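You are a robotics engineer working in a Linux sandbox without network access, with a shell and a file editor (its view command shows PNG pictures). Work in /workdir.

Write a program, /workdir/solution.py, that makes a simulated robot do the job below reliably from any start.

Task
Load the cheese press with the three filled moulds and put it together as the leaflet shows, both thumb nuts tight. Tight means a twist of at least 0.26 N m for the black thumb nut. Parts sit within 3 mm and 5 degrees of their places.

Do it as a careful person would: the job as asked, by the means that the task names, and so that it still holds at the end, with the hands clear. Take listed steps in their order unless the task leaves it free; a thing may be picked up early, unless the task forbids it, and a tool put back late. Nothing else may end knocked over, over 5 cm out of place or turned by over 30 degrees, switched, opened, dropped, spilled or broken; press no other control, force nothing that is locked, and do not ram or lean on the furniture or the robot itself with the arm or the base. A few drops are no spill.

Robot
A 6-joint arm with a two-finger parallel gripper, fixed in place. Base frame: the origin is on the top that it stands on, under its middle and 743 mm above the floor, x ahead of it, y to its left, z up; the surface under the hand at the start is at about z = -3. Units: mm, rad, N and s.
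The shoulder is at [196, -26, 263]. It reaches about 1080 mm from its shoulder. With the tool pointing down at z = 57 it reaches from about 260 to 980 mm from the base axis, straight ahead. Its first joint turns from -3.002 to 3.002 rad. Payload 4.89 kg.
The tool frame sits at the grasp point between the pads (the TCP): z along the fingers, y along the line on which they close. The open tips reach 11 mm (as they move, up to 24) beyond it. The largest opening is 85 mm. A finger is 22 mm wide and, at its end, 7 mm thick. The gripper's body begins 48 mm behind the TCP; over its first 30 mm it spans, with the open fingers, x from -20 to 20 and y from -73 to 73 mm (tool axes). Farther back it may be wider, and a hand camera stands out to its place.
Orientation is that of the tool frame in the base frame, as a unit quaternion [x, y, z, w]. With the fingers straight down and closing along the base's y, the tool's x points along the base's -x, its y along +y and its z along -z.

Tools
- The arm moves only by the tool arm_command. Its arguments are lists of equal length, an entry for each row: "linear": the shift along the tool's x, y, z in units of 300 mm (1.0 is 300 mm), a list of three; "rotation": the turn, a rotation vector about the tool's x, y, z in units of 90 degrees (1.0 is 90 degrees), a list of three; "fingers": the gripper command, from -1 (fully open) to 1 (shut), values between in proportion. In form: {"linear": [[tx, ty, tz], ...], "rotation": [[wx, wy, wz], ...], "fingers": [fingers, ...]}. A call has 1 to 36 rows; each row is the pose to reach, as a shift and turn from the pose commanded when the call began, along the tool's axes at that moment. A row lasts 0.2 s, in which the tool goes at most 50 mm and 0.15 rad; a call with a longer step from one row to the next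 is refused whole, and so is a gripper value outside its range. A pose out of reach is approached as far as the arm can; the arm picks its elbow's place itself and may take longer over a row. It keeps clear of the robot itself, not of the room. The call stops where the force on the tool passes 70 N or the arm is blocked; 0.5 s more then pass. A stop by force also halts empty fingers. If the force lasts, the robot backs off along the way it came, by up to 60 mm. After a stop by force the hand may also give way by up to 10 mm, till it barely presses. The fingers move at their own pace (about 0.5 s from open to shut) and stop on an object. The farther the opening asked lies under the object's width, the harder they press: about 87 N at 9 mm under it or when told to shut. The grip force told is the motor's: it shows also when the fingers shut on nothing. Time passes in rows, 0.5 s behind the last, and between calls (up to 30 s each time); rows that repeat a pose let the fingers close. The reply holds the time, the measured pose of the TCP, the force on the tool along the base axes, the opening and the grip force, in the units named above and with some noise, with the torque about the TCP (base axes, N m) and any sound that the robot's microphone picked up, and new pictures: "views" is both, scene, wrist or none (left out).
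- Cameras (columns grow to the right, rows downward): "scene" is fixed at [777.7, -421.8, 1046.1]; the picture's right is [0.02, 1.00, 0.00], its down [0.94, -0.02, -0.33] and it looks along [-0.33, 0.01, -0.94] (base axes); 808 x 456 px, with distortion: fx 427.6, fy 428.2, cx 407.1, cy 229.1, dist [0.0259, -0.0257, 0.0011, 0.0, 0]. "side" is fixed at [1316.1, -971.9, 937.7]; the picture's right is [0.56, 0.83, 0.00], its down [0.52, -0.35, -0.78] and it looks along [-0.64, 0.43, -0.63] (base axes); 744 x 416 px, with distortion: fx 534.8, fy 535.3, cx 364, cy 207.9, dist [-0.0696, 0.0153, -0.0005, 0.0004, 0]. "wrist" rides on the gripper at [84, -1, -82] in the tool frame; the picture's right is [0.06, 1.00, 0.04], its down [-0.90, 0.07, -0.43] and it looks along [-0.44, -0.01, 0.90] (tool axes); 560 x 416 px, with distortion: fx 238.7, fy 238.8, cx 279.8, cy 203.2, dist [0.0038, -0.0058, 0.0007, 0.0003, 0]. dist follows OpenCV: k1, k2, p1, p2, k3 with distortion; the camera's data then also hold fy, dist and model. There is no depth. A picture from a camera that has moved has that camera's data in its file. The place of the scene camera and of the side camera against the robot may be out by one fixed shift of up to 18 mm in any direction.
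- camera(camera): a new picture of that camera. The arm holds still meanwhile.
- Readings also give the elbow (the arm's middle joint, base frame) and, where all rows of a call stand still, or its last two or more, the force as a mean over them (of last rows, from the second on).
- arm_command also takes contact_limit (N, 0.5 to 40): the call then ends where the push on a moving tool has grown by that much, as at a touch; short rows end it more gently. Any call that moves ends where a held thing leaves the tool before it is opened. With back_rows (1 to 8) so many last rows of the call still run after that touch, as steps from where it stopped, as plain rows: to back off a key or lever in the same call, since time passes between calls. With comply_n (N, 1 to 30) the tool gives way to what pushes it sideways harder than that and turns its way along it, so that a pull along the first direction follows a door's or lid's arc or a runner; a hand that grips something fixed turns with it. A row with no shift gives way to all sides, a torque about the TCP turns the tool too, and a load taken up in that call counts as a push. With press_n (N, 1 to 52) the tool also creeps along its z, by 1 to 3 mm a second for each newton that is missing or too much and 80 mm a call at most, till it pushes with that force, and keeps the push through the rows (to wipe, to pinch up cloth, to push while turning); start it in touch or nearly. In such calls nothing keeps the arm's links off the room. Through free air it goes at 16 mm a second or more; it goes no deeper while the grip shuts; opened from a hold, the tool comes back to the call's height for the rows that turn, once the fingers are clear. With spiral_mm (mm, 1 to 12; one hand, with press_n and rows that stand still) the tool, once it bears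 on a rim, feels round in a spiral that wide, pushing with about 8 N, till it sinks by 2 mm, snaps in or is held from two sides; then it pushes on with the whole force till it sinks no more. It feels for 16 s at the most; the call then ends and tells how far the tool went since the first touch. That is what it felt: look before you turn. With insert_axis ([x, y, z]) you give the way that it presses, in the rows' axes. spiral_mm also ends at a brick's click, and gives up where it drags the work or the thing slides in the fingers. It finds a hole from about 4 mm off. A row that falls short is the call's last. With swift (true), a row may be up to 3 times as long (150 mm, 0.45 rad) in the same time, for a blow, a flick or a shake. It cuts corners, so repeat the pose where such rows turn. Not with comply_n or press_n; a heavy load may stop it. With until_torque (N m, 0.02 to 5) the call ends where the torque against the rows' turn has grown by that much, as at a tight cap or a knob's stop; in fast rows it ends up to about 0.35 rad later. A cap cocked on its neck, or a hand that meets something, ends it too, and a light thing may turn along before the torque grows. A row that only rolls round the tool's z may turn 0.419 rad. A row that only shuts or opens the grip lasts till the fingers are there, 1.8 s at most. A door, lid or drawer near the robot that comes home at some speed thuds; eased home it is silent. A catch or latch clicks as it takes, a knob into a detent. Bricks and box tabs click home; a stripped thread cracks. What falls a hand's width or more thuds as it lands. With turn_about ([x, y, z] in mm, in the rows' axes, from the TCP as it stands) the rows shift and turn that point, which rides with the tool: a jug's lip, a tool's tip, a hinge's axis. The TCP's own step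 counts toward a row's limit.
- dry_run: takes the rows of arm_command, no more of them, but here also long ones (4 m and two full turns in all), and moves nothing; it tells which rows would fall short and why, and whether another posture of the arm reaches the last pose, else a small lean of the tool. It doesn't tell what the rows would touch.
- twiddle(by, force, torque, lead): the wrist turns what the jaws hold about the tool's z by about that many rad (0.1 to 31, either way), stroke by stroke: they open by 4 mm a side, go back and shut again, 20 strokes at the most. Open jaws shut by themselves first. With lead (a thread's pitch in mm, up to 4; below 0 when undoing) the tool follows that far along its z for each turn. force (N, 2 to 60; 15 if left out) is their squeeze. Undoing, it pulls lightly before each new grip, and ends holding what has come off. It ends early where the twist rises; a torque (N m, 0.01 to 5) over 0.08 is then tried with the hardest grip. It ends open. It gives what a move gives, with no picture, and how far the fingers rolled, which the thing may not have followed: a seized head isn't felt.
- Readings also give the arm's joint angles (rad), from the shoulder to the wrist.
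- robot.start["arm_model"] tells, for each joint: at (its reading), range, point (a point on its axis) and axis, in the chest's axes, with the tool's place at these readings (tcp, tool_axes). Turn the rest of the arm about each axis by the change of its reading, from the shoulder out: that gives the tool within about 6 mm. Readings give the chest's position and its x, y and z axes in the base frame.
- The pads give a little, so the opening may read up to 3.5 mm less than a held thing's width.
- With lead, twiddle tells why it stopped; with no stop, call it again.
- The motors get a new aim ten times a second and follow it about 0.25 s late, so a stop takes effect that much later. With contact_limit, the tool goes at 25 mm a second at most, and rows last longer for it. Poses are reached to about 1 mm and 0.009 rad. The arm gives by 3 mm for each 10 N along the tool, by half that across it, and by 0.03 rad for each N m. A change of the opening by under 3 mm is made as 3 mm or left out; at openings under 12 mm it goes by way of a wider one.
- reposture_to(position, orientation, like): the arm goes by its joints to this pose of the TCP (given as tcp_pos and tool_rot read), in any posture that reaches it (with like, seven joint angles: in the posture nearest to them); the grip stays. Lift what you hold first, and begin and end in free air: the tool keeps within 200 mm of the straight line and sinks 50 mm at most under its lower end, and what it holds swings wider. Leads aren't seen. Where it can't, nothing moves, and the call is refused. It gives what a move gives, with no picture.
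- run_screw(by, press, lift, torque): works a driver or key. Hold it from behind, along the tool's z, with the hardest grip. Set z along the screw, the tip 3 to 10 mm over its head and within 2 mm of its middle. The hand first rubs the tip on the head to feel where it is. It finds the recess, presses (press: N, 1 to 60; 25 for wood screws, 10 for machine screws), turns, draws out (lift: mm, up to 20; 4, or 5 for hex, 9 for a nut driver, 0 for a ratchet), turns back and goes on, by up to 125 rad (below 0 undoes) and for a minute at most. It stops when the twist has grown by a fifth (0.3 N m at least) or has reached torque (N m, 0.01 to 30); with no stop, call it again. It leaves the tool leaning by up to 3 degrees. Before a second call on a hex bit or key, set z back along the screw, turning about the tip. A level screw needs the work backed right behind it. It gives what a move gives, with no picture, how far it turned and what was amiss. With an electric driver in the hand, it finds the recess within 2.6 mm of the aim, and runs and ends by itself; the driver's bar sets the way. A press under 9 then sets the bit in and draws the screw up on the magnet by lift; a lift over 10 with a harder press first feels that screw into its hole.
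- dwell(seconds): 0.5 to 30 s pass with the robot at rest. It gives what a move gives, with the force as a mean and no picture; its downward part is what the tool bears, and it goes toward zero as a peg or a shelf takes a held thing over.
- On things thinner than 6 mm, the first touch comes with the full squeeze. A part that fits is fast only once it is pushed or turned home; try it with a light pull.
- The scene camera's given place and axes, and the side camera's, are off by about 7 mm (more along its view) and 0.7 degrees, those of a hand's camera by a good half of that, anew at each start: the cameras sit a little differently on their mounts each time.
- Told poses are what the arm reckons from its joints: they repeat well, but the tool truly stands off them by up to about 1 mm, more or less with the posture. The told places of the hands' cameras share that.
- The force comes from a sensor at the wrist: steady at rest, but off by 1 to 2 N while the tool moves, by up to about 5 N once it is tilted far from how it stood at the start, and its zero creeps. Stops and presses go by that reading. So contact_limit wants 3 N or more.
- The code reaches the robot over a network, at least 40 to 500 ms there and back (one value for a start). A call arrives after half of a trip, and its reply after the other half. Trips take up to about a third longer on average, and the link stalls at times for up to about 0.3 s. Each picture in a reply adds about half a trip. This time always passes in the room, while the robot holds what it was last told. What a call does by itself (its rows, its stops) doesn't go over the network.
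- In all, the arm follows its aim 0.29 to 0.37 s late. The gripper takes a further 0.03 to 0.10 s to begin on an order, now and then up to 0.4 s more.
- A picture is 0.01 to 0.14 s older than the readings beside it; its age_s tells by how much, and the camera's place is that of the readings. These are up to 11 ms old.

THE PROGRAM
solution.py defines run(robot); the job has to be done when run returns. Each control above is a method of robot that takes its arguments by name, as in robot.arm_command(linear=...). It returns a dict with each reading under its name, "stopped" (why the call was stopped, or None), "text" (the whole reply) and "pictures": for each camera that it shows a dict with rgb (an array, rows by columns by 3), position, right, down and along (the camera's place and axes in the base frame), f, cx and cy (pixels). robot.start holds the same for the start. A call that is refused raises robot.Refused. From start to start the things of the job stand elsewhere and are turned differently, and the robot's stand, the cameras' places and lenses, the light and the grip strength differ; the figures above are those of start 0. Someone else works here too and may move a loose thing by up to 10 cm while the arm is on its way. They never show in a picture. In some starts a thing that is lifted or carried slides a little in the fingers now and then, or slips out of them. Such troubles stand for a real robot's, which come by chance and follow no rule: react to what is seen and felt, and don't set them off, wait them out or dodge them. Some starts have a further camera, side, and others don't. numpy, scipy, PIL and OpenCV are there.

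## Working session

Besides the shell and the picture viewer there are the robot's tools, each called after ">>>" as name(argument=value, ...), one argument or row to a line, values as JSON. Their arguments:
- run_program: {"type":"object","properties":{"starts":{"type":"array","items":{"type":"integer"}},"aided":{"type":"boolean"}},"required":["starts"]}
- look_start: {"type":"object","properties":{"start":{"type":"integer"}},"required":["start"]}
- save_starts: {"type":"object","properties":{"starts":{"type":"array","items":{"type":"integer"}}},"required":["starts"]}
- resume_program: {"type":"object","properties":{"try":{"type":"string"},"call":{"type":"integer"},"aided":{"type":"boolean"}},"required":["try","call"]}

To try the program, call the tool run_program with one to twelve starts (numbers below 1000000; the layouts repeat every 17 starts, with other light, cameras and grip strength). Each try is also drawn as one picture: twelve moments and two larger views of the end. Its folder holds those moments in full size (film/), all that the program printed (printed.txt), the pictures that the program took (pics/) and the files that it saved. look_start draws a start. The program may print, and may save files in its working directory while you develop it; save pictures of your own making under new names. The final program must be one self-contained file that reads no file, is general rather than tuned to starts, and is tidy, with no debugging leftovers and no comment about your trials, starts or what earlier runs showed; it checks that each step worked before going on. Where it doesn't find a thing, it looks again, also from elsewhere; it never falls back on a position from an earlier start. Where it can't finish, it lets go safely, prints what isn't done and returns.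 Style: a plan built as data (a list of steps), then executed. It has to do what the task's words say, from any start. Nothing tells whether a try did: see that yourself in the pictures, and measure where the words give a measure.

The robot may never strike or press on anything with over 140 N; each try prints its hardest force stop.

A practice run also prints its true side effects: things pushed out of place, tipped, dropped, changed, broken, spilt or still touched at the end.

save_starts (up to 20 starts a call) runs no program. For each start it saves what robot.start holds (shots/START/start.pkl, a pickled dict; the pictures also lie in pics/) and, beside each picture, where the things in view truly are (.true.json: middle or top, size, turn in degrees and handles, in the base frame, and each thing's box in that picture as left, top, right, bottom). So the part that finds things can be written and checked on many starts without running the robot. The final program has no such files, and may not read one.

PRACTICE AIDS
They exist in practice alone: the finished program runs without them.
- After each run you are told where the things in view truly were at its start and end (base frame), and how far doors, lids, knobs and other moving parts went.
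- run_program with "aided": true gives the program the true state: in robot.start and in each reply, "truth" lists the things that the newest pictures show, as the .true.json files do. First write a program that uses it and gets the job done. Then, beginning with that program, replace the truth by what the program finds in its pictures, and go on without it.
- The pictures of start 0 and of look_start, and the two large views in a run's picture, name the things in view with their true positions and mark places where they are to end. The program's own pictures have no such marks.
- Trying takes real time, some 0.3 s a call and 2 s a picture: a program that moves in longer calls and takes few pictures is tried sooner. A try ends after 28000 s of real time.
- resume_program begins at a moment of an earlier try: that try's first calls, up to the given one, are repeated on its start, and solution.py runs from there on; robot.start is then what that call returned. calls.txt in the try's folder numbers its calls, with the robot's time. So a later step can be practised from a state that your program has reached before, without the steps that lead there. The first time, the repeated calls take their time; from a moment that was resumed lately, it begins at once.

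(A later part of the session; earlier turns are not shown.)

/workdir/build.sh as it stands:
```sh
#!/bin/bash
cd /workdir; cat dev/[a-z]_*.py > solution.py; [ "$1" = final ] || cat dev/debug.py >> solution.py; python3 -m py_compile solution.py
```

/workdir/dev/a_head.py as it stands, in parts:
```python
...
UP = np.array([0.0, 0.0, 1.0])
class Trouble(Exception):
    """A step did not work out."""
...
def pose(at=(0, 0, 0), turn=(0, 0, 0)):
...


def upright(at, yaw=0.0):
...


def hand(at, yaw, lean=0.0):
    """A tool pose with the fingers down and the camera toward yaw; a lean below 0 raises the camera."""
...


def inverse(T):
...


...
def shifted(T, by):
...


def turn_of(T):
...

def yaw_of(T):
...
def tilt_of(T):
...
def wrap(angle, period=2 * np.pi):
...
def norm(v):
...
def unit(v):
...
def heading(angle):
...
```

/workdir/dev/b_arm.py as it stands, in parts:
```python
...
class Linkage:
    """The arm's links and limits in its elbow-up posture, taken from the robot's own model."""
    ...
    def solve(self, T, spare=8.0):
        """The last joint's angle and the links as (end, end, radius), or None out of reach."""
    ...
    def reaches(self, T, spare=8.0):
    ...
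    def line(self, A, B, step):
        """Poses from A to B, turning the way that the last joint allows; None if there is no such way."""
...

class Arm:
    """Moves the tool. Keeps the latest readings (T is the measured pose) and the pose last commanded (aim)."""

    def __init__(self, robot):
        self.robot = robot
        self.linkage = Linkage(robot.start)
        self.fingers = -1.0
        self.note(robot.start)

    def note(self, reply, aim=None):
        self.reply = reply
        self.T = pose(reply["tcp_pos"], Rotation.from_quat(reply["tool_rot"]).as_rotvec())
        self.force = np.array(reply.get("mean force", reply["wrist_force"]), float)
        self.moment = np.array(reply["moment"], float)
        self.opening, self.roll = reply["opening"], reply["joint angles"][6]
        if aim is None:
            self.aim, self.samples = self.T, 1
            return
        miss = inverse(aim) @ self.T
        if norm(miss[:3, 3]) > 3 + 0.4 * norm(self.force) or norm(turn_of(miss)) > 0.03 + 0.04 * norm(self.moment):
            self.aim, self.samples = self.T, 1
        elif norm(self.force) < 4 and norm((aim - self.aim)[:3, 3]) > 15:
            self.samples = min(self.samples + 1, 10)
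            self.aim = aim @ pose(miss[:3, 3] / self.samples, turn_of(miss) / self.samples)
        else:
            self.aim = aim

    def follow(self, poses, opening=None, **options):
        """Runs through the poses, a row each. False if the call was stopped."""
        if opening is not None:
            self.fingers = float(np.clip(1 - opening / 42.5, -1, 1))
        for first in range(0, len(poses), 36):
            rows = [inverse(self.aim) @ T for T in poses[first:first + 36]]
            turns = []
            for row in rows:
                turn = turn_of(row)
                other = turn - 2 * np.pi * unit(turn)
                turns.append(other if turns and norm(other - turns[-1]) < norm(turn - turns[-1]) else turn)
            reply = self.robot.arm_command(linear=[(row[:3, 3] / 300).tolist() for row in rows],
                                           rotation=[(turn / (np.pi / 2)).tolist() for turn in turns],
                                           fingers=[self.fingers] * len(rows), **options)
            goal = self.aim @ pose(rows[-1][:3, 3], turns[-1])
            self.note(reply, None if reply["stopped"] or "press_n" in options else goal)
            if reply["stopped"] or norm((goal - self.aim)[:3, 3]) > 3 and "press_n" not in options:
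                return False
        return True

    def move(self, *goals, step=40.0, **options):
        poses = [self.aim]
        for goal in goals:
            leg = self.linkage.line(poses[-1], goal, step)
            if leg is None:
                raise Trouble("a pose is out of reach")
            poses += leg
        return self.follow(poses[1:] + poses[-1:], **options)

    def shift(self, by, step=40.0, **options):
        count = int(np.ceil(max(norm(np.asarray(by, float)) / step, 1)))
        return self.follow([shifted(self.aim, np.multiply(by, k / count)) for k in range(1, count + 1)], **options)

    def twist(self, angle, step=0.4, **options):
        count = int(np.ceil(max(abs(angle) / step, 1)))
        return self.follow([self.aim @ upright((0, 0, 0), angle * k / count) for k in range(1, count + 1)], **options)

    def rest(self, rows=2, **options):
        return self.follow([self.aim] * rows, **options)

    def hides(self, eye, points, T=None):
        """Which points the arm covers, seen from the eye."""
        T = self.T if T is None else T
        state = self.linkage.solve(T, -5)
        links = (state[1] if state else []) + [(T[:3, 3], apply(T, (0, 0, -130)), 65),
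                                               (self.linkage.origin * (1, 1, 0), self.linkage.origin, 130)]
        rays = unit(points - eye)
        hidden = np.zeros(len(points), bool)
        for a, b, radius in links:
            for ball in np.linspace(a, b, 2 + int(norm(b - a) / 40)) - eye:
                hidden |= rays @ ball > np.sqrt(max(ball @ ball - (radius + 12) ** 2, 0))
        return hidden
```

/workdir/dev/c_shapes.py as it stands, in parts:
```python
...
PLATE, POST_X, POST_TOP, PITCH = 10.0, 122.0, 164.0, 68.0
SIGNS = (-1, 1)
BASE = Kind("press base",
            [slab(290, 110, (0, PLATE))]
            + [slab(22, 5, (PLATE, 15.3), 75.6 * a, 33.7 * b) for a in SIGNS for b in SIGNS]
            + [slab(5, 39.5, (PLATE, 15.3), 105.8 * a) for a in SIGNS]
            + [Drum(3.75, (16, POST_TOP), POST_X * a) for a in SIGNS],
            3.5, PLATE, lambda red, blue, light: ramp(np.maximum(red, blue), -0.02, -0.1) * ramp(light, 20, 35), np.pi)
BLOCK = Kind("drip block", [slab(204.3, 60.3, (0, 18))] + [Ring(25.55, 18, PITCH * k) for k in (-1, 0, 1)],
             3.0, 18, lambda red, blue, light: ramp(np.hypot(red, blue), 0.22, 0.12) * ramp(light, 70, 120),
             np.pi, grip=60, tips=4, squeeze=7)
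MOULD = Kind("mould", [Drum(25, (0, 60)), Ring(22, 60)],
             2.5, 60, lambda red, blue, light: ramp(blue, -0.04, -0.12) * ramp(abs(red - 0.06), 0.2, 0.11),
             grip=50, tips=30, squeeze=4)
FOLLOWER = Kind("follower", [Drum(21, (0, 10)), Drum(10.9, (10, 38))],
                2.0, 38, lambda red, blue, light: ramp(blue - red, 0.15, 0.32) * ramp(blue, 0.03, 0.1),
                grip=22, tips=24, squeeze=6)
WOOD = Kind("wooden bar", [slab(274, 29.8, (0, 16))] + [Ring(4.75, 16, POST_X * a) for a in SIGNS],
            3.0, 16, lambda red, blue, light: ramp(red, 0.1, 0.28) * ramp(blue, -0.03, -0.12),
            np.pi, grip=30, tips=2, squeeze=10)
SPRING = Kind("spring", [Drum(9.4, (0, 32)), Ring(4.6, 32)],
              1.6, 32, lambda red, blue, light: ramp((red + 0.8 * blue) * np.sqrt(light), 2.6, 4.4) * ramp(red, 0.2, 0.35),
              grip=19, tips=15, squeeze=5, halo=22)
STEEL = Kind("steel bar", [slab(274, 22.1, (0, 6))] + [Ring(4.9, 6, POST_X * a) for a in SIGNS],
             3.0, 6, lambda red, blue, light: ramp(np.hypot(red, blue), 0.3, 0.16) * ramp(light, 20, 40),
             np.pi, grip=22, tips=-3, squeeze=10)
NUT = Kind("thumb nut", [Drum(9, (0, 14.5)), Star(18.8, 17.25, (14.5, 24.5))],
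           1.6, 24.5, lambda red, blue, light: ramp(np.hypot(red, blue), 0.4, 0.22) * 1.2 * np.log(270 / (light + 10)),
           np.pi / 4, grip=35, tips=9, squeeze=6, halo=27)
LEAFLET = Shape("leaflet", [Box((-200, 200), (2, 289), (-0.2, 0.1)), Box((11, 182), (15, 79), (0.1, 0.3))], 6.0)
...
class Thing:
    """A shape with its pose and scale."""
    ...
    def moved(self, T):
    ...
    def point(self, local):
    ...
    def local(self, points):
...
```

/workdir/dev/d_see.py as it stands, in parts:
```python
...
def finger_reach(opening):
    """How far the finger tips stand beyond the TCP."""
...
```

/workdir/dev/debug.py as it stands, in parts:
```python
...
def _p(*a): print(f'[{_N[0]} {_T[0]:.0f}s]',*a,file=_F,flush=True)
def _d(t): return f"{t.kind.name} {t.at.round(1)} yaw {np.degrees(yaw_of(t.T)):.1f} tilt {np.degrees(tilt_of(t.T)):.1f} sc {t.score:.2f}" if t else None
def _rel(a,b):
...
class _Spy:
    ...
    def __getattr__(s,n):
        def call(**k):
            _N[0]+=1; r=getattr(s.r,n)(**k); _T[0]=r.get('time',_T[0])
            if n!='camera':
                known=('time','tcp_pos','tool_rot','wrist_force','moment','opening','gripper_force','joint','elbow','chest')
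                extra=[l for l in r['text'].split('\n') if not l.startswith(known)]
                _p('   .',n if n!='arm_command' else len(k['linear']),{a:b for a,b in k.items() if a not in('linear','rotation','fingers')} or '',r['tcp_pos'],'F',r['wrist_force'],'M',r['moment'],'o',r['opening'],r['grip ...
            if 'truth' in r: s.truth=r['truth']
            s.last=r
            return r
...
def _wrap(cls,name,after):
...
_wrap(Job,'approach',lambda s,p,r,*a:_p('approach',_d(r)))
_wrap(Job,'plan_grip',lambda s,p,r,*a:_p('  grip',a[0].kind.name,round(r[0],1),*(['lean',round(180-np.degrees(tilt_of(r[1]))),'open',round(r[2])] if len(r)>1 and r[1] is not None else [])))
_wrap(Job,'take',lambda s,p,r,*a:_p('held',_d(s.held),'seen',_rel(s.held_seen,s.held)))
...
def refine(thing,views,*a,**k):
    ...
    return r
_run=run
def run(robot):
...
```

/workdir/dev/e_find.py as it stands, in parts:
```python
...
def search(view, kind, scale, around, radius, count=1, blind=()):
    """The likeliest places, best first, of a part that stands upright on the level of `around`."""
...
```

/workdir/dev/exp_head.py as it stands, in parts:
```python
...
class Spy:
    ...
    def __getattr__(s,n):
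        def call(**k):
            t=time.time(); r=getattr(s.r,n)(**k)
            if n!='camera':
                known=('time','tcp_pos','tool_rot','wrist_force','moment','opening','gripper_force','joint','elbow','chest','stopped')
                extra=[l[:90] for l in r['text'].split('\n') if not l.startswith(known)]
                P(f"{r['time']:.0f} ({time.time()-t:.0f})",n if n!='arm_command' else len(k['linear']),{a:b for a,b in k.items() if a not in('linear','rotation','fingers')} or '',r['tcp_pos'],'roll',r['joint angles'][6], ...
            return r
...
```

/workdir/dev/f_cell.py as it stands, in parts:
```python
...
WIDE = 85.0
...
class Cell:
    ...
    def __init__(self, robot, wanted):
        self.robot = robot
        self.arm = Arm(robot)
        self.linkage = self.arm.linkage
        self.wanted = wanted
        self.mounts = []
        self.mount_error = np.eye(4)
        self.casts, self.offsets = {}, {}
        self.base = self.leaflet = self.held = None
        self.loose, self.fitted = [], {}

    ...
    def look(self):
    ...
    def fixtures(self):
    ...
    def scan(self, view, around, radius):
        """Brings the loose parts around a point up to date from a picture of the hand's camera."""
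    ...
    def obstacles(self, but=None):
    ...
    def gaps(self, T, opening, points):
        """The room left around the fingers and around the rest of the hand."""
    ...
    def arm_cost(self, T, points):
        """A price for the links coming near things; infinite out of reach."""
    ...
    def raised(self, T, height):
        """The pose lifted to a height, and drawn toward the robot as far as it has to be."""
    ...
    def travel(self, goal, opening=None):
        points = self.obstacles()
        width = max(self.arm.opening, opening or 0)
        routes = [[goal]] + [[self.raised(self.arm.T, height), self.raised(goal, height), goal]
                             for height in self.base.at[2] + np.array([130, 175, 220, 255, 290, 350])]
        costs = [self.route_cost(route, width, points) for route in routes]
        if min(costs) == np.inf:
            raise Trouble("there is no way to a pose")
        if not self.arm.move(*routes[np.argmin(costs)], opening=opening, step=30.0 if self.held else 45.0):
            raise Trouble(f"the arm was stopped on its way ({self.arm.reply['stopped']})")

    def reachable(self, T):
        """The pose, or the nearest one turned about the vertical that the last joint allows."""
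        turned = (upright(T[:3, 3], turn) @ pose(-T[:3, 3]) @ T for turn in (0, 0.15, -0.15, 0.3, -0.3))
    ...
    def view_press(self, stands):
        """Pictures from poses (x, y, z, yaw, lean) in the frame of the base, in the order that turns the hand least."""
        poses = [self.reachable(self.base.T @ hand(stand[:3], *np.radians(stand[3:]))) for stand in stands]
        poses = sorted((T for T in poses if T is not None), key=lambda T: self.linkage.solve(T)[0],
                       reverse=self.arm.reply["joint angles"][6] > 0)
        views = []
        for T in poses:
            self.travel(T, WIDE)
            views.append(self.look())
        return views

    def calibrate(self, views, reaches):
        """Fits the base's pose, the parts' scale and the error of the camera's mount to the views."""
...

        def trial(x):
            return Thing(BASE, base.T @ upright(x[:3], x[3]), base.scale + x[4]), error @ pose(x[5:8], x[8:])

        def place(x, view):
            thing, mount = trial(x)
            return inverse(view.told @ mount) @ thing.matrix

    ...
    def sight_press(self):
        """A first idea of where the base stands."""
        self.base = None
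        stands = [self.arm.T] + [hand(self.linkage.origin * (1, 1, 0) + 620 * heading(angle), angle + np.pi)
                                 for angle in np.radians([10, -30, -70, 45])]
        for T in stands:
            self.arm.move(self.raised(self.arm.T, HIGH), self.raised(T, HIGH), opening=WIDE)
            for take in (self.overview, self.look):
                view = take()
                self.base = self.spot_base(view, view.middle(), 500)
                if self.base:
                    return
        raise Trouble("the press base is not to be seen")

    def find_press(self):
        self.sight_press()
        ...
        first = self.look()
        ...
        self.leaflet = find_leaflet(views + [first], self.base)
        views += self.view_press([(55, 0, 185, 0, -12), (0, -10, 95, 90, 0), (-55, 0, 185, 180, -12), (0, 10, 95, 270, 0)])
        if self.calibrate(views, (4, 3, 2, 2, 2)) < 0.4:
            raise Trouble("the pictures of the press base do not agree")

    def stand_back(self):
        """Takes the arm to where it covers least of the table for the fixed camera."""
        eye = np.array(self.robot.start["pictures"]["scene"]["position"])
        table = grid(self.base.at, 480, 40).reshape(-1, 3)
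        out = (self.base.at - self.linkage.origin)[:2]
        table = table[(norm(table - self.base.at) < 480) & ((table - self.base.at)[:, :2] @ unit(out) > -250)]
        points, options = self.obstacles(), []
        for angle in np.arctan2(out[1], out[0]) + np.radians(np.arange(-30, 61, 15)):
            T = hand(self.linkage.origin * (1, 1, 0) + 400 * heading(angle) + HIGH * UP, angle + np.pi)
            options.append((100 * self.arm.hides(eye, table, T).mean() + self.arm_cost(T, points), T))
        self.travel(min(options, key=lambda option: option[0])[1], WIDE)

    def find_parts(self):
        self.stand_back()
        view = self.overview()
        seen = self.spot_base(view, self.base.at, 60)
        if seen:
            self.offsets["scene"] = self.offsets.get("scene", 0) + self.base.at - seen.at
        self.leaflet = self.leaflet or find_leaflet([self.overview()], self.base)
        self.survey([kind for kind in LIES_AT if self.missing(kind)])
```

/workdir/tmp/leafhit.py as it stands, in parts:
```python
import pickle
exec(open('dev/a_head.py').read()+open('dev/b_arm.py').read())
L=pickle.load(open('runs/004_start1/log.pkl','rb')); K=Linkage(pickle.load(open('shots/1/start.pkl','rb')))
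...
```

```bash
cd /workdir && python3 - <<'E'
s=open('dev/b_arm.py').read()
a=s.index("class Arm:"); b=s.index("    def hides(self, eye, points, T=None):")
new='''class Arm:
    """Moves the tool and keeps the latest readings.

    T is the measured pose. Rows count from the commanded pose, which no reading tells: aim is its estimate.
    """

    def __init__(self, robot):
        self.robot = robot
        self.linkage = Linkage(robot.start)
        self.fingers = -1.0
        self.note(robot.start)

    def note(self, reply, aim=None):
        self.reply = reply
        self.T = pose(reply["tcp_pos"], Rotation.from_quat(reply["tool_rot"]).as_rotvec())
        self.force = np.array(reply.get("mean force", reply["wrist_force"]), float)
        self.moment = np.array(reply["moment"], float)
        self.opening, self.roll = reply["opening"], reply["joint angles"][6]
        noise = np.repeat([0.35 + 0.15 * norm(self.force), 0.003 + 0.02 * norm(self.moment)], 3)
        slopes = np.eye(6)
        slopes[:3, 3:] = np.cross(np.eye(3), self.T[:3, 3]).T
        slopes /= noise[:, None]
        if aim is None or norm((self.T - aim)[:3, 3]) > 4 + 0.4 * norm(self.force):
            self.aim, self.certainty = self.T, slopes.T @ slopes
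        elif norm((aim - self.aim)[:3, 3]) > 10:
            self.certainty = 0.85 * self.certainty + slopes.T @ slopes
            miss = np.r_[(self.T - aim)[:3, 3], turn_of(self.T @ inverse(aim))] / noise
            self.aim = pose(*np.linalg.solve(self.certainty, slopes.T @ miss).reshape(2, 3)) @ aim
        else:
            self.aim = aim

    def follow(self, poses, opening=None, **options):
        """Runs through the poses, a row each. False if it was stopped or fell short."""
        if opening is not None:
            self.fingers = float(np.clip(1 - opening / 42.5, -1, 1))
        for first in range(0, len(poses), 36):
            rows = [inverse(poses[first - 1] if first else self.aim) @ T for T in poses[first:first + 36]]
            turns = []
            for row in rows:
                turn = turn_of(row)
                other = turn - 2 * np.pi * unit(turn)
                turns.append(other if turns and norm(other - turns[-1]) < norm(turn - turns[-1]) else turn)
            reply = self.robot.arm_command(linear=[(row[:3, 3] / 300).tolist() for row in rows],
                                           rotation=[(turn / (np.pi / 2)).tolist() for turn in turns],
                                           fingers=[self.fingers] * len(rows), **options)
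            goal = self.aim @ pose(rows[-1][:3, 3], turns[-1])
            pressed = "press_n" in options
            self.note(reply, None if reply["stopped"] or pressed else goal)
            if reply["stopped"] or (norm((goal - self.T)[:3, 3]) > 15 and not pressed):
                return False
        return True

    def move(self, *goals, step=40.0, **options):
        poses = [self.aim]
        for goal in goals:
            leg = self.linkage.line(poses[-1], goal, step)
            if leg is None:
                raise Trouble("a pose is out of reach")
            poses += leg
        return self.follow(poses[1:] + poses[-1:], **options)

    def shift(self, by, step=40.0, **options):
        count = int(np.ceil(max(norm(np.asarray(by, float)) / step, 1)))
        return self.follow([shifted(self.aim, np.multiply(by, k / count)) for k in range(1, count + 1)], **options)

    def twist(self, angle, step=0.4, **options):
        count = int(np.ceil(max(abs(angle) / step, 1)))
        return self.follow([self.aim @ upright((0, 0, 0), angle * k / count) for k in range(1, count + 1)], **options)

    def rest(self, rows=2, **options):
        return self.follow([self.aim] * rows, **options)

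    def grips(self, width):
        """Whether the fingers press on something of that width."""
        return -4.5 < self.opening - width < 3.5 and self.reply["gripper_force"] > 5

'''
open('dev/b_arm.py','w').write(s[:a]+new+s[b:])

s=open('dev/f_cell.py').read()
s=s.replace("self.base = self.leaflet = self.held = None","self.base = self.leaflet = self.held = self.plate = None")
s=s.replace('reverse=self.arm.reply["joint angles"][6] > 0)','reverse=self.arm.roll > 0)')
s=s.replace('''        width = max(self.arm.opening, opening or 0)
''','''        opening = None if self.held else opening
        width = max(self.arm.opening, opening or 0)
''')
s=s.replace('''            raise Trouble(f"the arm was stopped on its way ({self.arm.reply['stopped']})")
''','''            raise Trouble(f"the arm was stopped on its way ({self.arm.reply['stopped']})")
        if norm((goal - self.arm.aim)[:3, 3]) > 1.5:
            self.arm.move(goal)
''')
s=s.replace('''        def trial(x):
            return Thing(BASE, base.T @ upright(x[:3], x[3]), base.scale + x[4]), error @ pose(x[5:8], x[8:])
''','''        def trial(x):
            T = base.T @ upright(x[:3], x[3])
            if self.plate is not None:
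                T[2, 3] = self.plate - PLATE * (base.scale + x[4])
            return Thing(BASE, T, base.scale + x[4]), error @ pose(x[5:8], x[8:])
''')
s=s.replace('''        views += self.view_press([(55, 0, 185, 0, -12), (0, -10, 95, 90, 0), (-55, 0, 185, 180, -12), (0, 10, 95, 270, 0)])
        if self.calibrate(views, (4, 3, 2, 2, 2)) < 0.4:
            raise Trouble("the pictures of the press base do not agree")
''','''        views += self.view_press([(55, 0, 185, 0, -12), (0, -10, 95, 90, 0), (-55, 0, 185, 180, -12), (0, 10, 95, 270, 0)])
        self.calibrate(views, (4, 3, 2))
        self.feel_plate()
        if self.calibrate(views, (4, 3, 2, 2, 2)) < 0.4:
            raise Trouble("the pictures of the press base do not agree")

    def feel_plate(self):
        """Touches the base, which tells how far the camera sits from the finger tips."""
        stands = [self.reachable(self.base.T @ hand(55 * UP, sign * np.pi / 2)) for sign in SIGNS]
        self.travel(min((T for T in stands if T is not None), key=lambda T: abs(self.linkage.solve(T)[0] - self.arm.roll)), 20)
        if self.arm.shift(-36 * UP, step=1.0, contact_limit=4):
            raise Trouble("the fingers did not meet the press base")
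        self.plate = self.arm.T[2, 3] - finger_reach(self.arm.opening)
        rise = (self.plate - self.base.point(PLATE * UP)[2]) * UP
        camera = self.arm.T @ self.mounts[0]
        self.mount_error = pose(rise @ camera[:3, :3]) @ self.mount_error
        self.arm.shift(40 * UP)

    def move_base(self, T):
        change = T @ inverse(self.base.T)
        self.base = self.base.moved(upright(T[:3, 3], yaw_of(T)))
        self.fitted = {key: thing.moved(change @ thing.T) for key, thing in self.fitted.items()}

    def see_base(self, views, guess, reaches):
        held = [self.held.moved(view.tool @ self.held.T) for view in views if self.held]
        return refine(guess, views, 6, 0.01, 0.05, reaches=reaches, others=list(self.fitted.values()) + held)

    def refind_base(self):
        """Looks for the press anew, from both of its long sides."""
        views = self.view_press([(0, 70, 250, 90, 0), (0, -70, 250, 270, 0)])
        guesses = [self.base] + [thing for view in views for thing in search(view, BASE, self.base.scale, self.base.at, 150, 2)]
        seen = max((self.see_base(views, guess, (8, 6, 4, 3, 2, 2)) for guess in guesses), key=lambda thing: thing.score)
        if seen.score < 0.3:
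            raise Trouble("the press is not to be found any more")
        old = yaw_of(self.base.T)
        self.move_base(upright(seen.at, old + wrap(yaw_of(seen.T) - old, np.pi)))

    def check_base(self, view, spots):
        """Follows a shift of the press. True if the spots on it are about where they were thought to be."""
        seen = self.see_base([view], self.base, (3, 2, 2))
        wider = self.see_base([view], self.base, (9, 6, 4, 3, 2, 2))
        seen = wider if wider.score > seen.score + 0.05 else seen
        if seen.score < 0.3:
            self.refind_base()
            return False
        still = norm(seen.point(spots) - self.base.point(spots)).max() < 1.5
        self.move_base(0.6 * self.base.T + 0.4 * seen.T if still else seen.T)
        return still
''')
s=s.replace('''        """A first idea of where the base stands."""
        self.base = None
''','''        """A first idea of where the base stands."""
        self.base = self.plate = None
''')
open('dev/f_cell.py','w').write(s)
s=open('dev/c_shapes.py').read()
s=s.replace("grip=35, tips=9, squeeze=6, halo=27","grip=35, tips=13, squeeze=5, halo=27")
open('dev/c_shapes.py','w').write(s)
E
cat > dev/g_job.py <<'E'

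# -------------------------------------------------------------------------------------- the job

# x: the place along the base; entry, seat: the heights of a part's underside where it meets its guide and where it rests.
Step = namedtuple("Step", "action kind x entry seat", defaults=(None, 0.0, 0.0, 0.0))
RECESS, CURD, KNOBS, THREAD = 18.0, 61.0, 99.0, 161.0
LEAD, FREE_TURNS = 1.25, 5.2
SNUG, TIGHT = 0.15, 0.5

PLAN = (
    [Step("find_press"), Step("find_parts"), Step("fit", BLOCK, 0.0, 15.5, PLATE)]
    + [Step("fit", MOULD, PITCH * k, PLATE + BLOCK.height, RECESS) for k in (0, -1, 1)]
    + [Step("fit", FOLLOWER, PITCH * k, RECESS + MOULD.height, CURD) for k in (0, -1, 1)]
    + [Step("fit", WOOD, 0.0, POST_TOP + 1, KNOBS)]
    + [Step("fit", SPRING, POST_X * k, POST_TOP + 1, KNOBS + WOOD.height) for k in SIGNS]
    + [Step("fit", STEEL, 0.0, POST_TOP + 1, KNOBS + WOOD.height + SPRING.height)]
    + [Step(action, NUT, POST_X * k, POST_TOP + 1, THREAD) for k in SIGNS for action in ("fit", "run_down")]
    + [Step("level", NUT, POST_X)]
    + [Step("tighten", NUT, POST_X * k) for k in (-1, 1, -1)]
    + [Step("stand_back")]
)

Grip = namedtuple("Grip", "price T opening close far")


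class Job(Cell):
    """The actions of the plan."""

    def __init__(self, robot):
        super().__init__(robot, [step.kind for step in PLAN if step.action == "fit"])
        self.held_seen = self.source = None
        self.turned = {}

    # Taking a part

    def grips(self, thing):
        """Tool poses that would hold the part, each with a price."""
        kind, scale = thing.kind, thing.scale
        if kind.long:
            yaws, slides = (0, np.pi), np.arange(-40, 41, 10)
        else:
            yaws, slides = np.radians(np.arange(0, 360, 15)), (0,)
        tips = max(kind.tips * scale, 1 if thing.at[2] - self.base.at[2] < 13 * scale else -3)
        for lean in (0, -5, -10, -15, -20, -25, -30, -35, -40, -45, -50):
            for yaw, slide in itertools.product(yaws, slides):
                slant = np.radians(lean)
                pad = 8.0 if kind is not MOULD else 14.0
                height = tips + pad * np.cos(slant) + 11 * abs(np.sin(slant)) * (kind.long or kind is NUT)
                T = (thing.T @ hand(slide * heading(yaw) + height * UP, yaw, slant)
                     @ pose((0, 0, pad - finger_reach(kind.grip * scale))))
                best = -20 if kind is BLOCK else 0
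                yield (8 - lean if lean else 0) + 0.3 * abs(slide - best), T

    def plan_grip(self, thing, step):
        """The best grip, with the opening to come with and two poses to look from on the way."""
        points = self.obstacles(but=thing)
        near = points[norm(points - thing.at) < 260]
        best = None
        for price, T in self.grips(thing):
            limit = best.price if best else np.inf
            if price >= limit or not self.linkage.reaches(T, 12):
                continue
            close, far = T @ pose((0, 0, -65)), self.raised(T @ pose((0 if thing.kind.long else -50, 0, -150)), 0)
            if not (self.linkage.reaches(close) and self.linkage.reaches(far, 5)):
                continue
            price += abs(self.linkage.solve(T)[0] - self.arm.roll) + max(self.arm_cost(U, points) for U in (T, close, far))
            if thing.kind is BLOCK and price < limit:
                price += self.plan_seat(thing.moved(inverse(T) @ thing.T), step)[0]
            for spare, extra in ((18, 0), (12, 3), (7, 10)):
                opening = min(thing.kind.grip * thing.scale + spare, WIDE)
                if price + extra < limit:
                    fingers, body = np.min([self.gaps(U, opening, near) for U in (T, T @ pose((0, 0, -25)), close)], 0)
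                    total = price + extra + 2 * max(0, 5 - fingers) ** 2 + 0.5 * max(0, 12 - body) ** 2
                    if total < limit:
                        limit, best = total, Grip(total, T, opening, close, far)
        if not best:
            raise Trouble(f"the {thing.kind.name} is out of reach")
        return best

    def nearest(self, kind, at):
        return min((thing for thing in self.loose if thing.kind is kind), key=lambda thing: norm(thing.at - at), default=None)

    def shows_well(self, thing, view):
        """How well the picture agrees with the part being where it is thought to be."""
        others = [other for other in self.loose + self.fixtures() if norm(other.at - thing.at) > 12 or other.kind is not thing.kind]
        return refine(thing, [view], 0.2, 0.2, 0.002, reaches=(3, 2), others=others).score

    def approach(self, step):
        """Comes close over a part of the step's kind and measures it from two places."""
        kind = step.kind
        for _ in range(6):
            if not self.nearest(kind, self.base.at):
                self.find_parts()
            things = [thing for thing in self.loose if thing.kind is kind]
            if not things:
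                break
            grip, guess = min(((self.plan_grip(thing, step), thing) for thing in things), key=lambda pair: pair[0].price)
            self.travel(grip.far, WIDE)
            far = self.look()
            self.scan(far, guess.at, 170)
            thing = self.nearest(kind, guess.at)
            if not thing or norm(thing.at - guess.at) > 40:
                continue
            self.travel(self.plan_grip(thing, step).close)
            close = self.look()
            others = [other for other in self.loose + self.fixtures() if other is not thing]
            exact = refine(thing, [far, close], tilt=0.05 if kind.long else 0, reaches=(8, 6, 4, 3, 2, 2), others=others)
            if kind.long and tilt_of(exact.T) < 0.025:
                exact = refine(exact.moved(upright(exact.at, yaw_of(exact.T))), [far, close], reaches=(2, 2), others=others)
            if self.shows_well(exact, close) > 0.42:
                self.loose[self.loose.index(thing)] = exact
                return exact
            self.scan(close, thing.at, 130)
        raise Trouble(f"no {kind.name} was found")

    def reach_for(self, thing, grip):
        """Brings the open fingers down around the part."""
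        arm, kind = self.arm, thing.kind
        overlap = (kind.height - max(kind.tips, 0)) * thing.scale
        if norm(turn_of(inverse(arm.T) @ grip.close)) > 0.1:
            self.travel(grip.close)
        arm.move(grip.T @ pose((0, 0, -overlap - 16)), step=12.0, opening=grip.opening)
        if self.shows_well(thing, self.look()) < 0.3:
            raise Trouble(f"the {kind.name} has moved")
        if not arm.move(grip.T, step=3.0, contact_limit=6):
            short = (inverse(arm.T) @ grip.T)[2, 3]
            if short > max(0.4 * overlap, 1.5) - min(kind.tips, 0):
                raise Trouble(f"the fingers met something beside the {kind.name}")
            arm.shift(-(finger_reach(kind.grip * thing.scale) - finger_reach(arm.opening) + 0.3) * arm.T[:3, 2])
        if self.shows_well(thing, self.look()) < 0.25:
            raise Trouble(f"the {kind.name} has moved")

    def take(self, step):
        thing = self.approach(step)
        kind, arm = thing.kind, self.arm
        grip = self.plan_grip(thing, step)
        try:
            self.reach_for(thing, grip)
            arm.rest(opening=kind.grip * thing.scale - kind.squeeze)
            if not arm.grips(kind.grip * thing.scale):
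                raise Trouble(f"the fingers did not close on the {kind.name}")
        except Trouble:
            arm.rest(opening=grip.opening)
            arm.move(grip.close, step=15.0)
            raise
        view = self.look()
        self.loose.remove(thing)
        self.source = thing
        self.held = self.centred(thing.moved(inverse(view.tool) @ thing.T))
        self.held_seen = self.see_held(view, self.held, 0.1, (4, 3, 2, 2))
        arm.move(shifted(grip.T, 8 * UP) if self.linkage.reaches(shifted(grip.T, 8 * UP)) else grip.T, grip.close, step=15.0)

    @staticmethod
    def centred(held):
        """A part in the tool frame, as the closing pads leave it."""
        angle = np.arctan2(held.T[1, 1], held.T[1, 0])
        if held.kind.long:
            angle -= wrap(angle - np.pi / 2, np.pi)
        pivot = held.point((0, 0, held.kind.face))
        turn = np.cross(held.T[:3, :3] @ heading(angle), (0, 1, 0))
        return held.moved(pose(pivot * (1, 0, 1), turn) @ pose(-pivot) @ held.T)

    @staticmethod
    def see_held(view, held, freedom, reaches, start=(0, 0, 0)):
        """Where the picture shows the held part, in the tool frame; start is a first guess of its slide (x, z, tip)."""
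        pads = np.array([0, 0, finger_reach(view.opening) - 8])

        def trial(x):
            return held.moved(pose(pads + x[:3] + (start[0], 0, start[1]), x[3:] + (0, start[2], 0)) @ pose(-pads) @ held.T)

        fit = Fit(held.kind, [view], lambda x, _: inverse(view.T) @ view.tool @ trial(x).matrix,
                  np.multiply((3, 0.5, 3, 0.003, 0.03, 0.005), freedom), reaches)
        seen = trial(fit.x)
        seen.score = fit.support
        return seen

    def check_hold(self, view):
        """Follows a slide of the part in the fingers. True if there was none."""
        kind = self.held.kind
        if not self.arm.grips(kind.grip * self.held.scale):
            raise Trouble(f"the {kind.name} has left the fingers")
        same = self.see_held(view, self.held_seen, 0.03, (2, 2))
        starts = [(0, 0, 0), (0, 4, 0), (0, 9, 0), (4, 0, 0), (-4, 0, 0), (0, 2, 0.1), (0, 2, -0.1)]
        seen = max((self.see_held(view, self.held_seen, 1, (6, 4, 3, 2, 2), start) for start in starts), key=lambda thing: thing.score)
        if seen.score < same.score + 0.12:
            return True
        self.held = self.held.moved(seen.T @ inverse(self.held_seen.T) @ self.held.T)
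        self.held_seen = seen
        return False

    def let_go(self):
        arm = self.arm
        arm.rest(opening=self.held.kind.grip * self.held.scale + 10)
        self.held = None
        arm.shift(-45 * arm.T[:3, 2], step=15.0)

    def put_back(self):
        """Sets the held part down where it came from, if it is still in the fingers."""
        if not self.arm.grips(self.held.kind.grip * self.held.scale):
            self.held = None
            return
        T = self.source.T @ inverse(self.held.T)
        self.travel(self.raised(T @ pose((0, 0, -65)), 0))
        self.arm.move(shifted(T, -4 * UP), step=3.0, contact_limit=5)
        self.loose.append(self.source)
        self.let_go()

    # Seating it

    def plan_seat(self, held, step):
        """The price of the best way to hold the part in its seat, and the part's turn on the base for it."""
        points = np.vstack([thing.point(thing.kind.skin) for thing in self.fixtures()])
        opening = held.kind.grip * held.scale + 10
        best = (np.inf, 0.0)
        for turn in (0, np.pi) if held.kind.long else np.radians(np.arange(0, 360, 10)):
            T = self.seat_pose(held, step, turn, step.seat)
            above = self.seat_pose(held, step, turn, step.entry + 25)
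            if self.linkage.reaches(T) and self.linkage.reaches(above):
                angle = self.linkage.solve(T)[0]
                price = 5 * abs(angle + 2) if held.kind is NUT else abs(angle - self.arm.roll)
                price += 4 * max(0, -np.sign(step.x) * T[:3, 0] @ self.base.T[:3, 0])
                if price < best[0]:
                    fingers, body = np.min([self.gaps(U, opening, points) for U in (T, above)], 0)
                    price += self.arm_cost(T, points) + 2 * max(0, 4 - fingers) ** 2 + 0.5 * max(0, 16 - body) ** 2
                    best = min(best, (price, turn))
        return best

    def seat_pose(self, held, step, turn, height):
        return self.base.T @ upright(np.array([step.x, 0, height]) * self.base.scale, turn) @ inverse(held.T)

    def felt(self):
        """The height of the held part's underside on the press."""
        return self.base.local((self.arm.T @ self.held.T)[:3, 3])[2]

    def line_up(self, step):
        """Holds the part just over its guide."""
        spots = np.array([[x, 0, 0] for x in ((-POST_X, POST_X) if step.kind.long else (step.x,))])
        for _ in range(4):
            price, turn = self.plan_seat(self.held, step)
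            if price == np.inf:
                raise Trouble(f"the place of the {step.kind.name} is out of reach")
            self.travel(self.seat_pose(self.held, step, turn, step.entry + 22))
            view = self.look()
            if all([self.check_hold(view), self.check_base(view, spots)]):
                break
        self.arm.move(self.seat_pose(self.held, step, turn, step.entry + 4), step=8.0)

    def feel_in(self, width):
        self.arm.rest(press_n=8, spiral_mm=width, insert_axis=(-UP @ self.arm.aim[:3, :3]).tolist())

    def lower(self, step, width):
        """Lowers the part into its seat, feeling for the way in where it catches. True if it got there."""
        for _ in range(8):
            height = self.felt()
            if height > max(step.entry - 5, step.seat + 16):
                goal, pace, limit = step.entry - 6, 1.0, 5
            elif height > step.seat + 16:
                goal, pace, limit = step.seat + 6, 3.0, 10
            else:
                goal, pace, limit = step.seat - 8, 1.0, 7
            if self.arm.shift((goal - height) * self.base.scale * UP, step=pace, contact_limit=limit):
                if goal < step.seat:
                    return False
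                continue
            height = self.felt()
            if not self.arm.grips(step.kind.grip * self.base.scale):
                raise Trouble(f"the {step.kind.name} has left the fingers")
            if height < step.seat + 1.5:
                return True
            self.feel_in(width)
            if self.felt() > height - 0.7 or self.felt() < step.seat + 1.5:
                return step.seat - 6 < self.felt() < min(step.entry - 2, step.seat + 6)
        return False

    def seat(self, step):
        self.check_hold(self.look())
        for width in (2.5, 4, 6):
            self.line_up(step)
            if self.lower(step, width) and (step.kind is not NUT or self.start_thread(step)):
                break
            self.arm.shift((step.entry + 22 - self.felt()) * self.base.scale * UP, step=5.0)
        else:
            raise Trouble(f"the {step.kind.name} does not go into its place")
        yaw = yaw_of(self.base.T if step.kind.long else self.arm.T @ self.held.T)
        placed = Thing(step.kind, upright(self.base.point((step.x, 0, step.seat)), yaw), self.base.scale)
        self.fitted[step.kind, step.x] = placed
        if step.kind is NUT:
            self.held = None
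        else:
            self.let_go()
            view = self.look()
            self.check_base(view, np.array([[step.x, 0, 0]]))
            self.shows_well(placed, view)

    def fit(self, step):
        self.take(step)
        self.seat(step)

    # The thumb nuts

    def start_thread(self, step):
        """Turns the nut onto its post. True if it then withstands a light pull."""
        arm = self.arm
        angle = min(self.linkage.roll_limit - 0.3 - arm.roll, 5.0)
        axis = (arm.T @ self.held.T)[:3, 3]
        about = [upright(axis, -turn) @ pose(-axis) @ arm.aim for turn in np.linspace(0, angle, 37)[1:]]
        arm.follow([shifted(T, -(0.8 + LEAD * angle / (2 * np.pi) * k / 36) * UP) for k, T in enumerate(about)], until_torque=0.3)
        self.turned[step.x] = angle
        if arm.reply["stopped"]:
            return False
        arm.shift(3.5 * UP, step=1.0)
        arm.rest()
        holds = arm.force[2] < -2
        if holds:
            arm.shift(-2.5 * UP)
        return holds

    def follow_nut(self, step):
        """The closed fingers tell where the nut is along the line on which they close."""
        across = self.arm.T[:3, 1] * (1, 1, 0)
        self.move_base(shifted(self.base.T, across * (across @ (self.arm.T[:3, 3] - self.base.point((step.x, 0, 0))))))

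    def grip_nut(self, step):
        """Takes a nut on its post anew, with the wrist wound back."""
        arm, scale = self.arm, self.base.scale
        width = NUT.grip * scale

        def wound():
            at = self.base.point((step.x, 0, THREAD + NUT.tips - 2))
            T = hand(at + (finger_reach(width) - LEAD * self.turned[step.x] / (2 * np.pi)) * UP, 0)
            return T @ upright((0, 0, 0), 0.15 - self.linkage.roll_limit - self.linkage.solve(T)[0])

        arm.rest(1, opening=width + 12)
        if norm((wound() - arm.T)[:3, 3]) > 25:
            arm.shift(-45 * arm.T[:3, 2], step=15.0)
            for _ in range(3):
                self.travel(shifted(wound(), 45 * UP))
                if self.check_base(self.look(), np.array([[step.x, 0, 0]])):
                    break
            if not arm.move(wound(), step=5.0, contact_limit=8):
                raise Trouble("the fingers do not get around a thumb nut")
        else:
            back = self.linkage.solve(wound())[0] - arm.roll
            arm.move(wound() @ upright((0, 0, 0), -back))
            arm.twist(back)
        arm.rest(1, opening=width - 4)
        if not arm.grips(width):
            raise Trouble("the fingers did not close on a thumb nut")
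        self.follow_nut(step)

    def screw(self, step, angle, pace):
        """Turns a nut on by the angle, in strokes. False if it came to bear before."""
        arm, goal = self.arm, self.turned[step.x] + angle
        while self.turned[step.x] < goal - 0.2:
            self.grip_nut(step)
            before = arm.roll
            free = arm.twist(min(goal - self.turned[step.x], self.linkage.roll_limit - 0.1 - before), pace, until_torque=SNUG)
            self.turned[step.x] += arm.roll - before
            self.follow_nut(step)
            if not free:
                return False
        return True

    def run_down(self, step):
        """Runs a nut down to just over the steel bar: one nut alone would tip the bars."""
        self.screw(step, 2 * np.pi * FREE_TURNS - self.turned[step.x], 0.4)

    def level(self, step):
        """Turns one nut until the tipping bars meet the other, then sets both to where the bars lie level."""
        if self.screw(step, 8 * np.pi, 0.2):
            raise Trouble("a thumb nut does not come to bear")
        pivot = PITCH + FOLLOWER.grip / 2
        back = (self.turned[step.x] - self.turned[-step.x]) * (POST_X - pivot) / (2 * POST_X) + 0.3
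        even = self.turned[step.x] - back
        while self.turned[step.x] > even + 0.1:
            if self.arm.roll - (self.turned[step.x] - even) < -self.linkage.roll_limit:
                width = NUT.grip * self.base.scale
                self.arm.rest(1, opening=width + 12)
                self.arm.twist(self.linkage.roll_limit - 0.1 - self.arm.roll)
                self.arm.rest(1, opening=width - 4)
            angle = min(self.turned[step.x] - even, self.arm.roll + self.linkage.roll_limit)
            self.arm.twist(-angle)
            self.turned[step.x] -= angle
        self.screw(step._replace(x=-step.x), even - self.turned[-step.x] - 1.0, 0.2)

    def tighten(self, step):
        """Turns a nut on in small steps, never back, until it resists with the full twist."""
        arm = self.arm
        self.grip_nut(step)
        twists = [0.0]
        for _ in range(60):
            angle = 0.06 if max(twists[-2:]) > 0.6 * TIGHT or len(twists) == 1 else 0.15 if twists[-1] > SNUG else 0.35
            if arm.roll + angle > self.linkage.roll_limit:
                self.grip_nut(step)
            arm.twist(angle, 0.12)
            self.turned[step.x] += angle
            twists.append(arm.moment[2])
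            if min(twists[-2:]) > 0.9 * TIGHT or twists[-1] > 1.4 * TIGHT or min(twists[-8:]) > 0.65 * TIGHT:
                arm.rest(1, opening=NUT.grip * self.base.scale + 12)
                arm.shift(45 * UP, step=15.0)
                return
        raise Trouble("a thumb nut does not get tight")

    def execute(self, step):
        action = getattr(self, step.action)
        for tries_left in reversed(range(5)):
            try:
                return action(step) if step.kind else action()
            except Trouble:
                if self.held:
                    self.put_back()
                if not tries_left:
                    raise


def describe(step):
    return step.action.replace("_", " ") + (f" {step.kind.name}" if step.kind else "")


def run(robot):
    job = Job(robot)
    for number, step in enumerate(PLAN):
        try:
            job.execute(step)
        except (Trouble, robot.Refused) as trouble:
            print(f"Stopped: {trouble}. Not done: {', '.join(map(describe, PLAN[number:]))}.")
            return
    print("The press is loaded and put together, and both thumb nuts are tight.")
E
python3 - <<'E'
s=open('/workdir/dev/debug.py').read()
a=s.index("_wrap(Job,'plan_grip'"); b=s.index("_run=run")
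s=s[:a]+'''_wrap(Job,'plan_grip',lambda s,p,r,*a:_p('  grip',a[0].kind.name,round(r[0],1),'lean',round(180-np.degrees(tilt_of(r[1]))),'open',round(r[2])))
_wrap(Job,'take',lambda s,p,r,*a:_p('held',_d(s.held),'seen',_rel(s.held_seen,s.held)))
_wrap(Job,'lower',lambda s,p,r,*a:_p('lowered',r,a[0].kind.name,s.base.local((s.arm.T@s.held.T)[:3,3])-(a[0].x,0,a[0].seat),'F',s.arm.force))
_wrap(Job,'feel_in',lambda s,p,r,*a:_p('  spiral ->',round(s.felt(),1)))
_wrap(Job,'feel_plate',lambda s,p,r,*a:_p('plate',s.plate,'seen',s.base.point(PLATE*UP)[2]))
_wrap(Job,'shows_well',lambda s,p,r,*a:_p('  shows',_sys._getframe(2).f_code.co_name,a[0].kind.name,round(r,2)))
_wrap(Job,'check_hold',lambda s,p,r,*a:_p('  hold',r,'' if r else 'SLIDE '+_rel(s.held,p['held'])))
_wrap(Job,'check_base',lambda s,p,r,*a:_p('  base',r,_rel(s.base,p['base']),[round(x,2) for x in _SB[-2:]]))
_SB=[]
_wrap(Job,'see_base',lambda s,p,r,*a:_SB.append(float(r.score)))
_wrap(Job,'start_thread',lambda s,p,r,*a:_p('thread',r,s.arm.force))
for _n in ('screw','level','tighten'): _wrap(Job,_n,lambda s,p,r,*a,_n=_n:_p(_n,r,{k:round(float(v)/2/np.pi,2) for k,v in s.turned.items()}))
for _n in ('seat','reach_for','put_back','refind_base','grip_nut','find_press','travel','line_up'): _wrap(Job,_n,lambda *a:0)
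_ex=Job.execute
def _execute(s,step):
    _p('=== STEP',describe(step),step.x,'real',round(_tm.time()-_T0)); _pk.dump(_LOG,open('log.pkl','wb')) if 0 else 0
    return _ex(s,step)
Job.execute=_execute
_T0=_tm.time()
'''+s[b:]
s=s.replace("known=('time','tcp_pos'","known=('stopped','mean force','time','tcp_pos'").replace("('STOP '+str(r['stopped']))","('STOP '+str(r['stopped']).split('; the commanded')[0])").replace("r['tcp_pos'],'F'","r['tcp_pos'],'roll',r['joint angles'][6],'F'")
s=s.replace("if a not in('linear','rotation','fingers')}","if a not in('linear','rotation','fingers','insert_axis')}")
open('/workdir/dev/debug.py','w').write(s)
E
./build.sh
```

```text
(no output)
```

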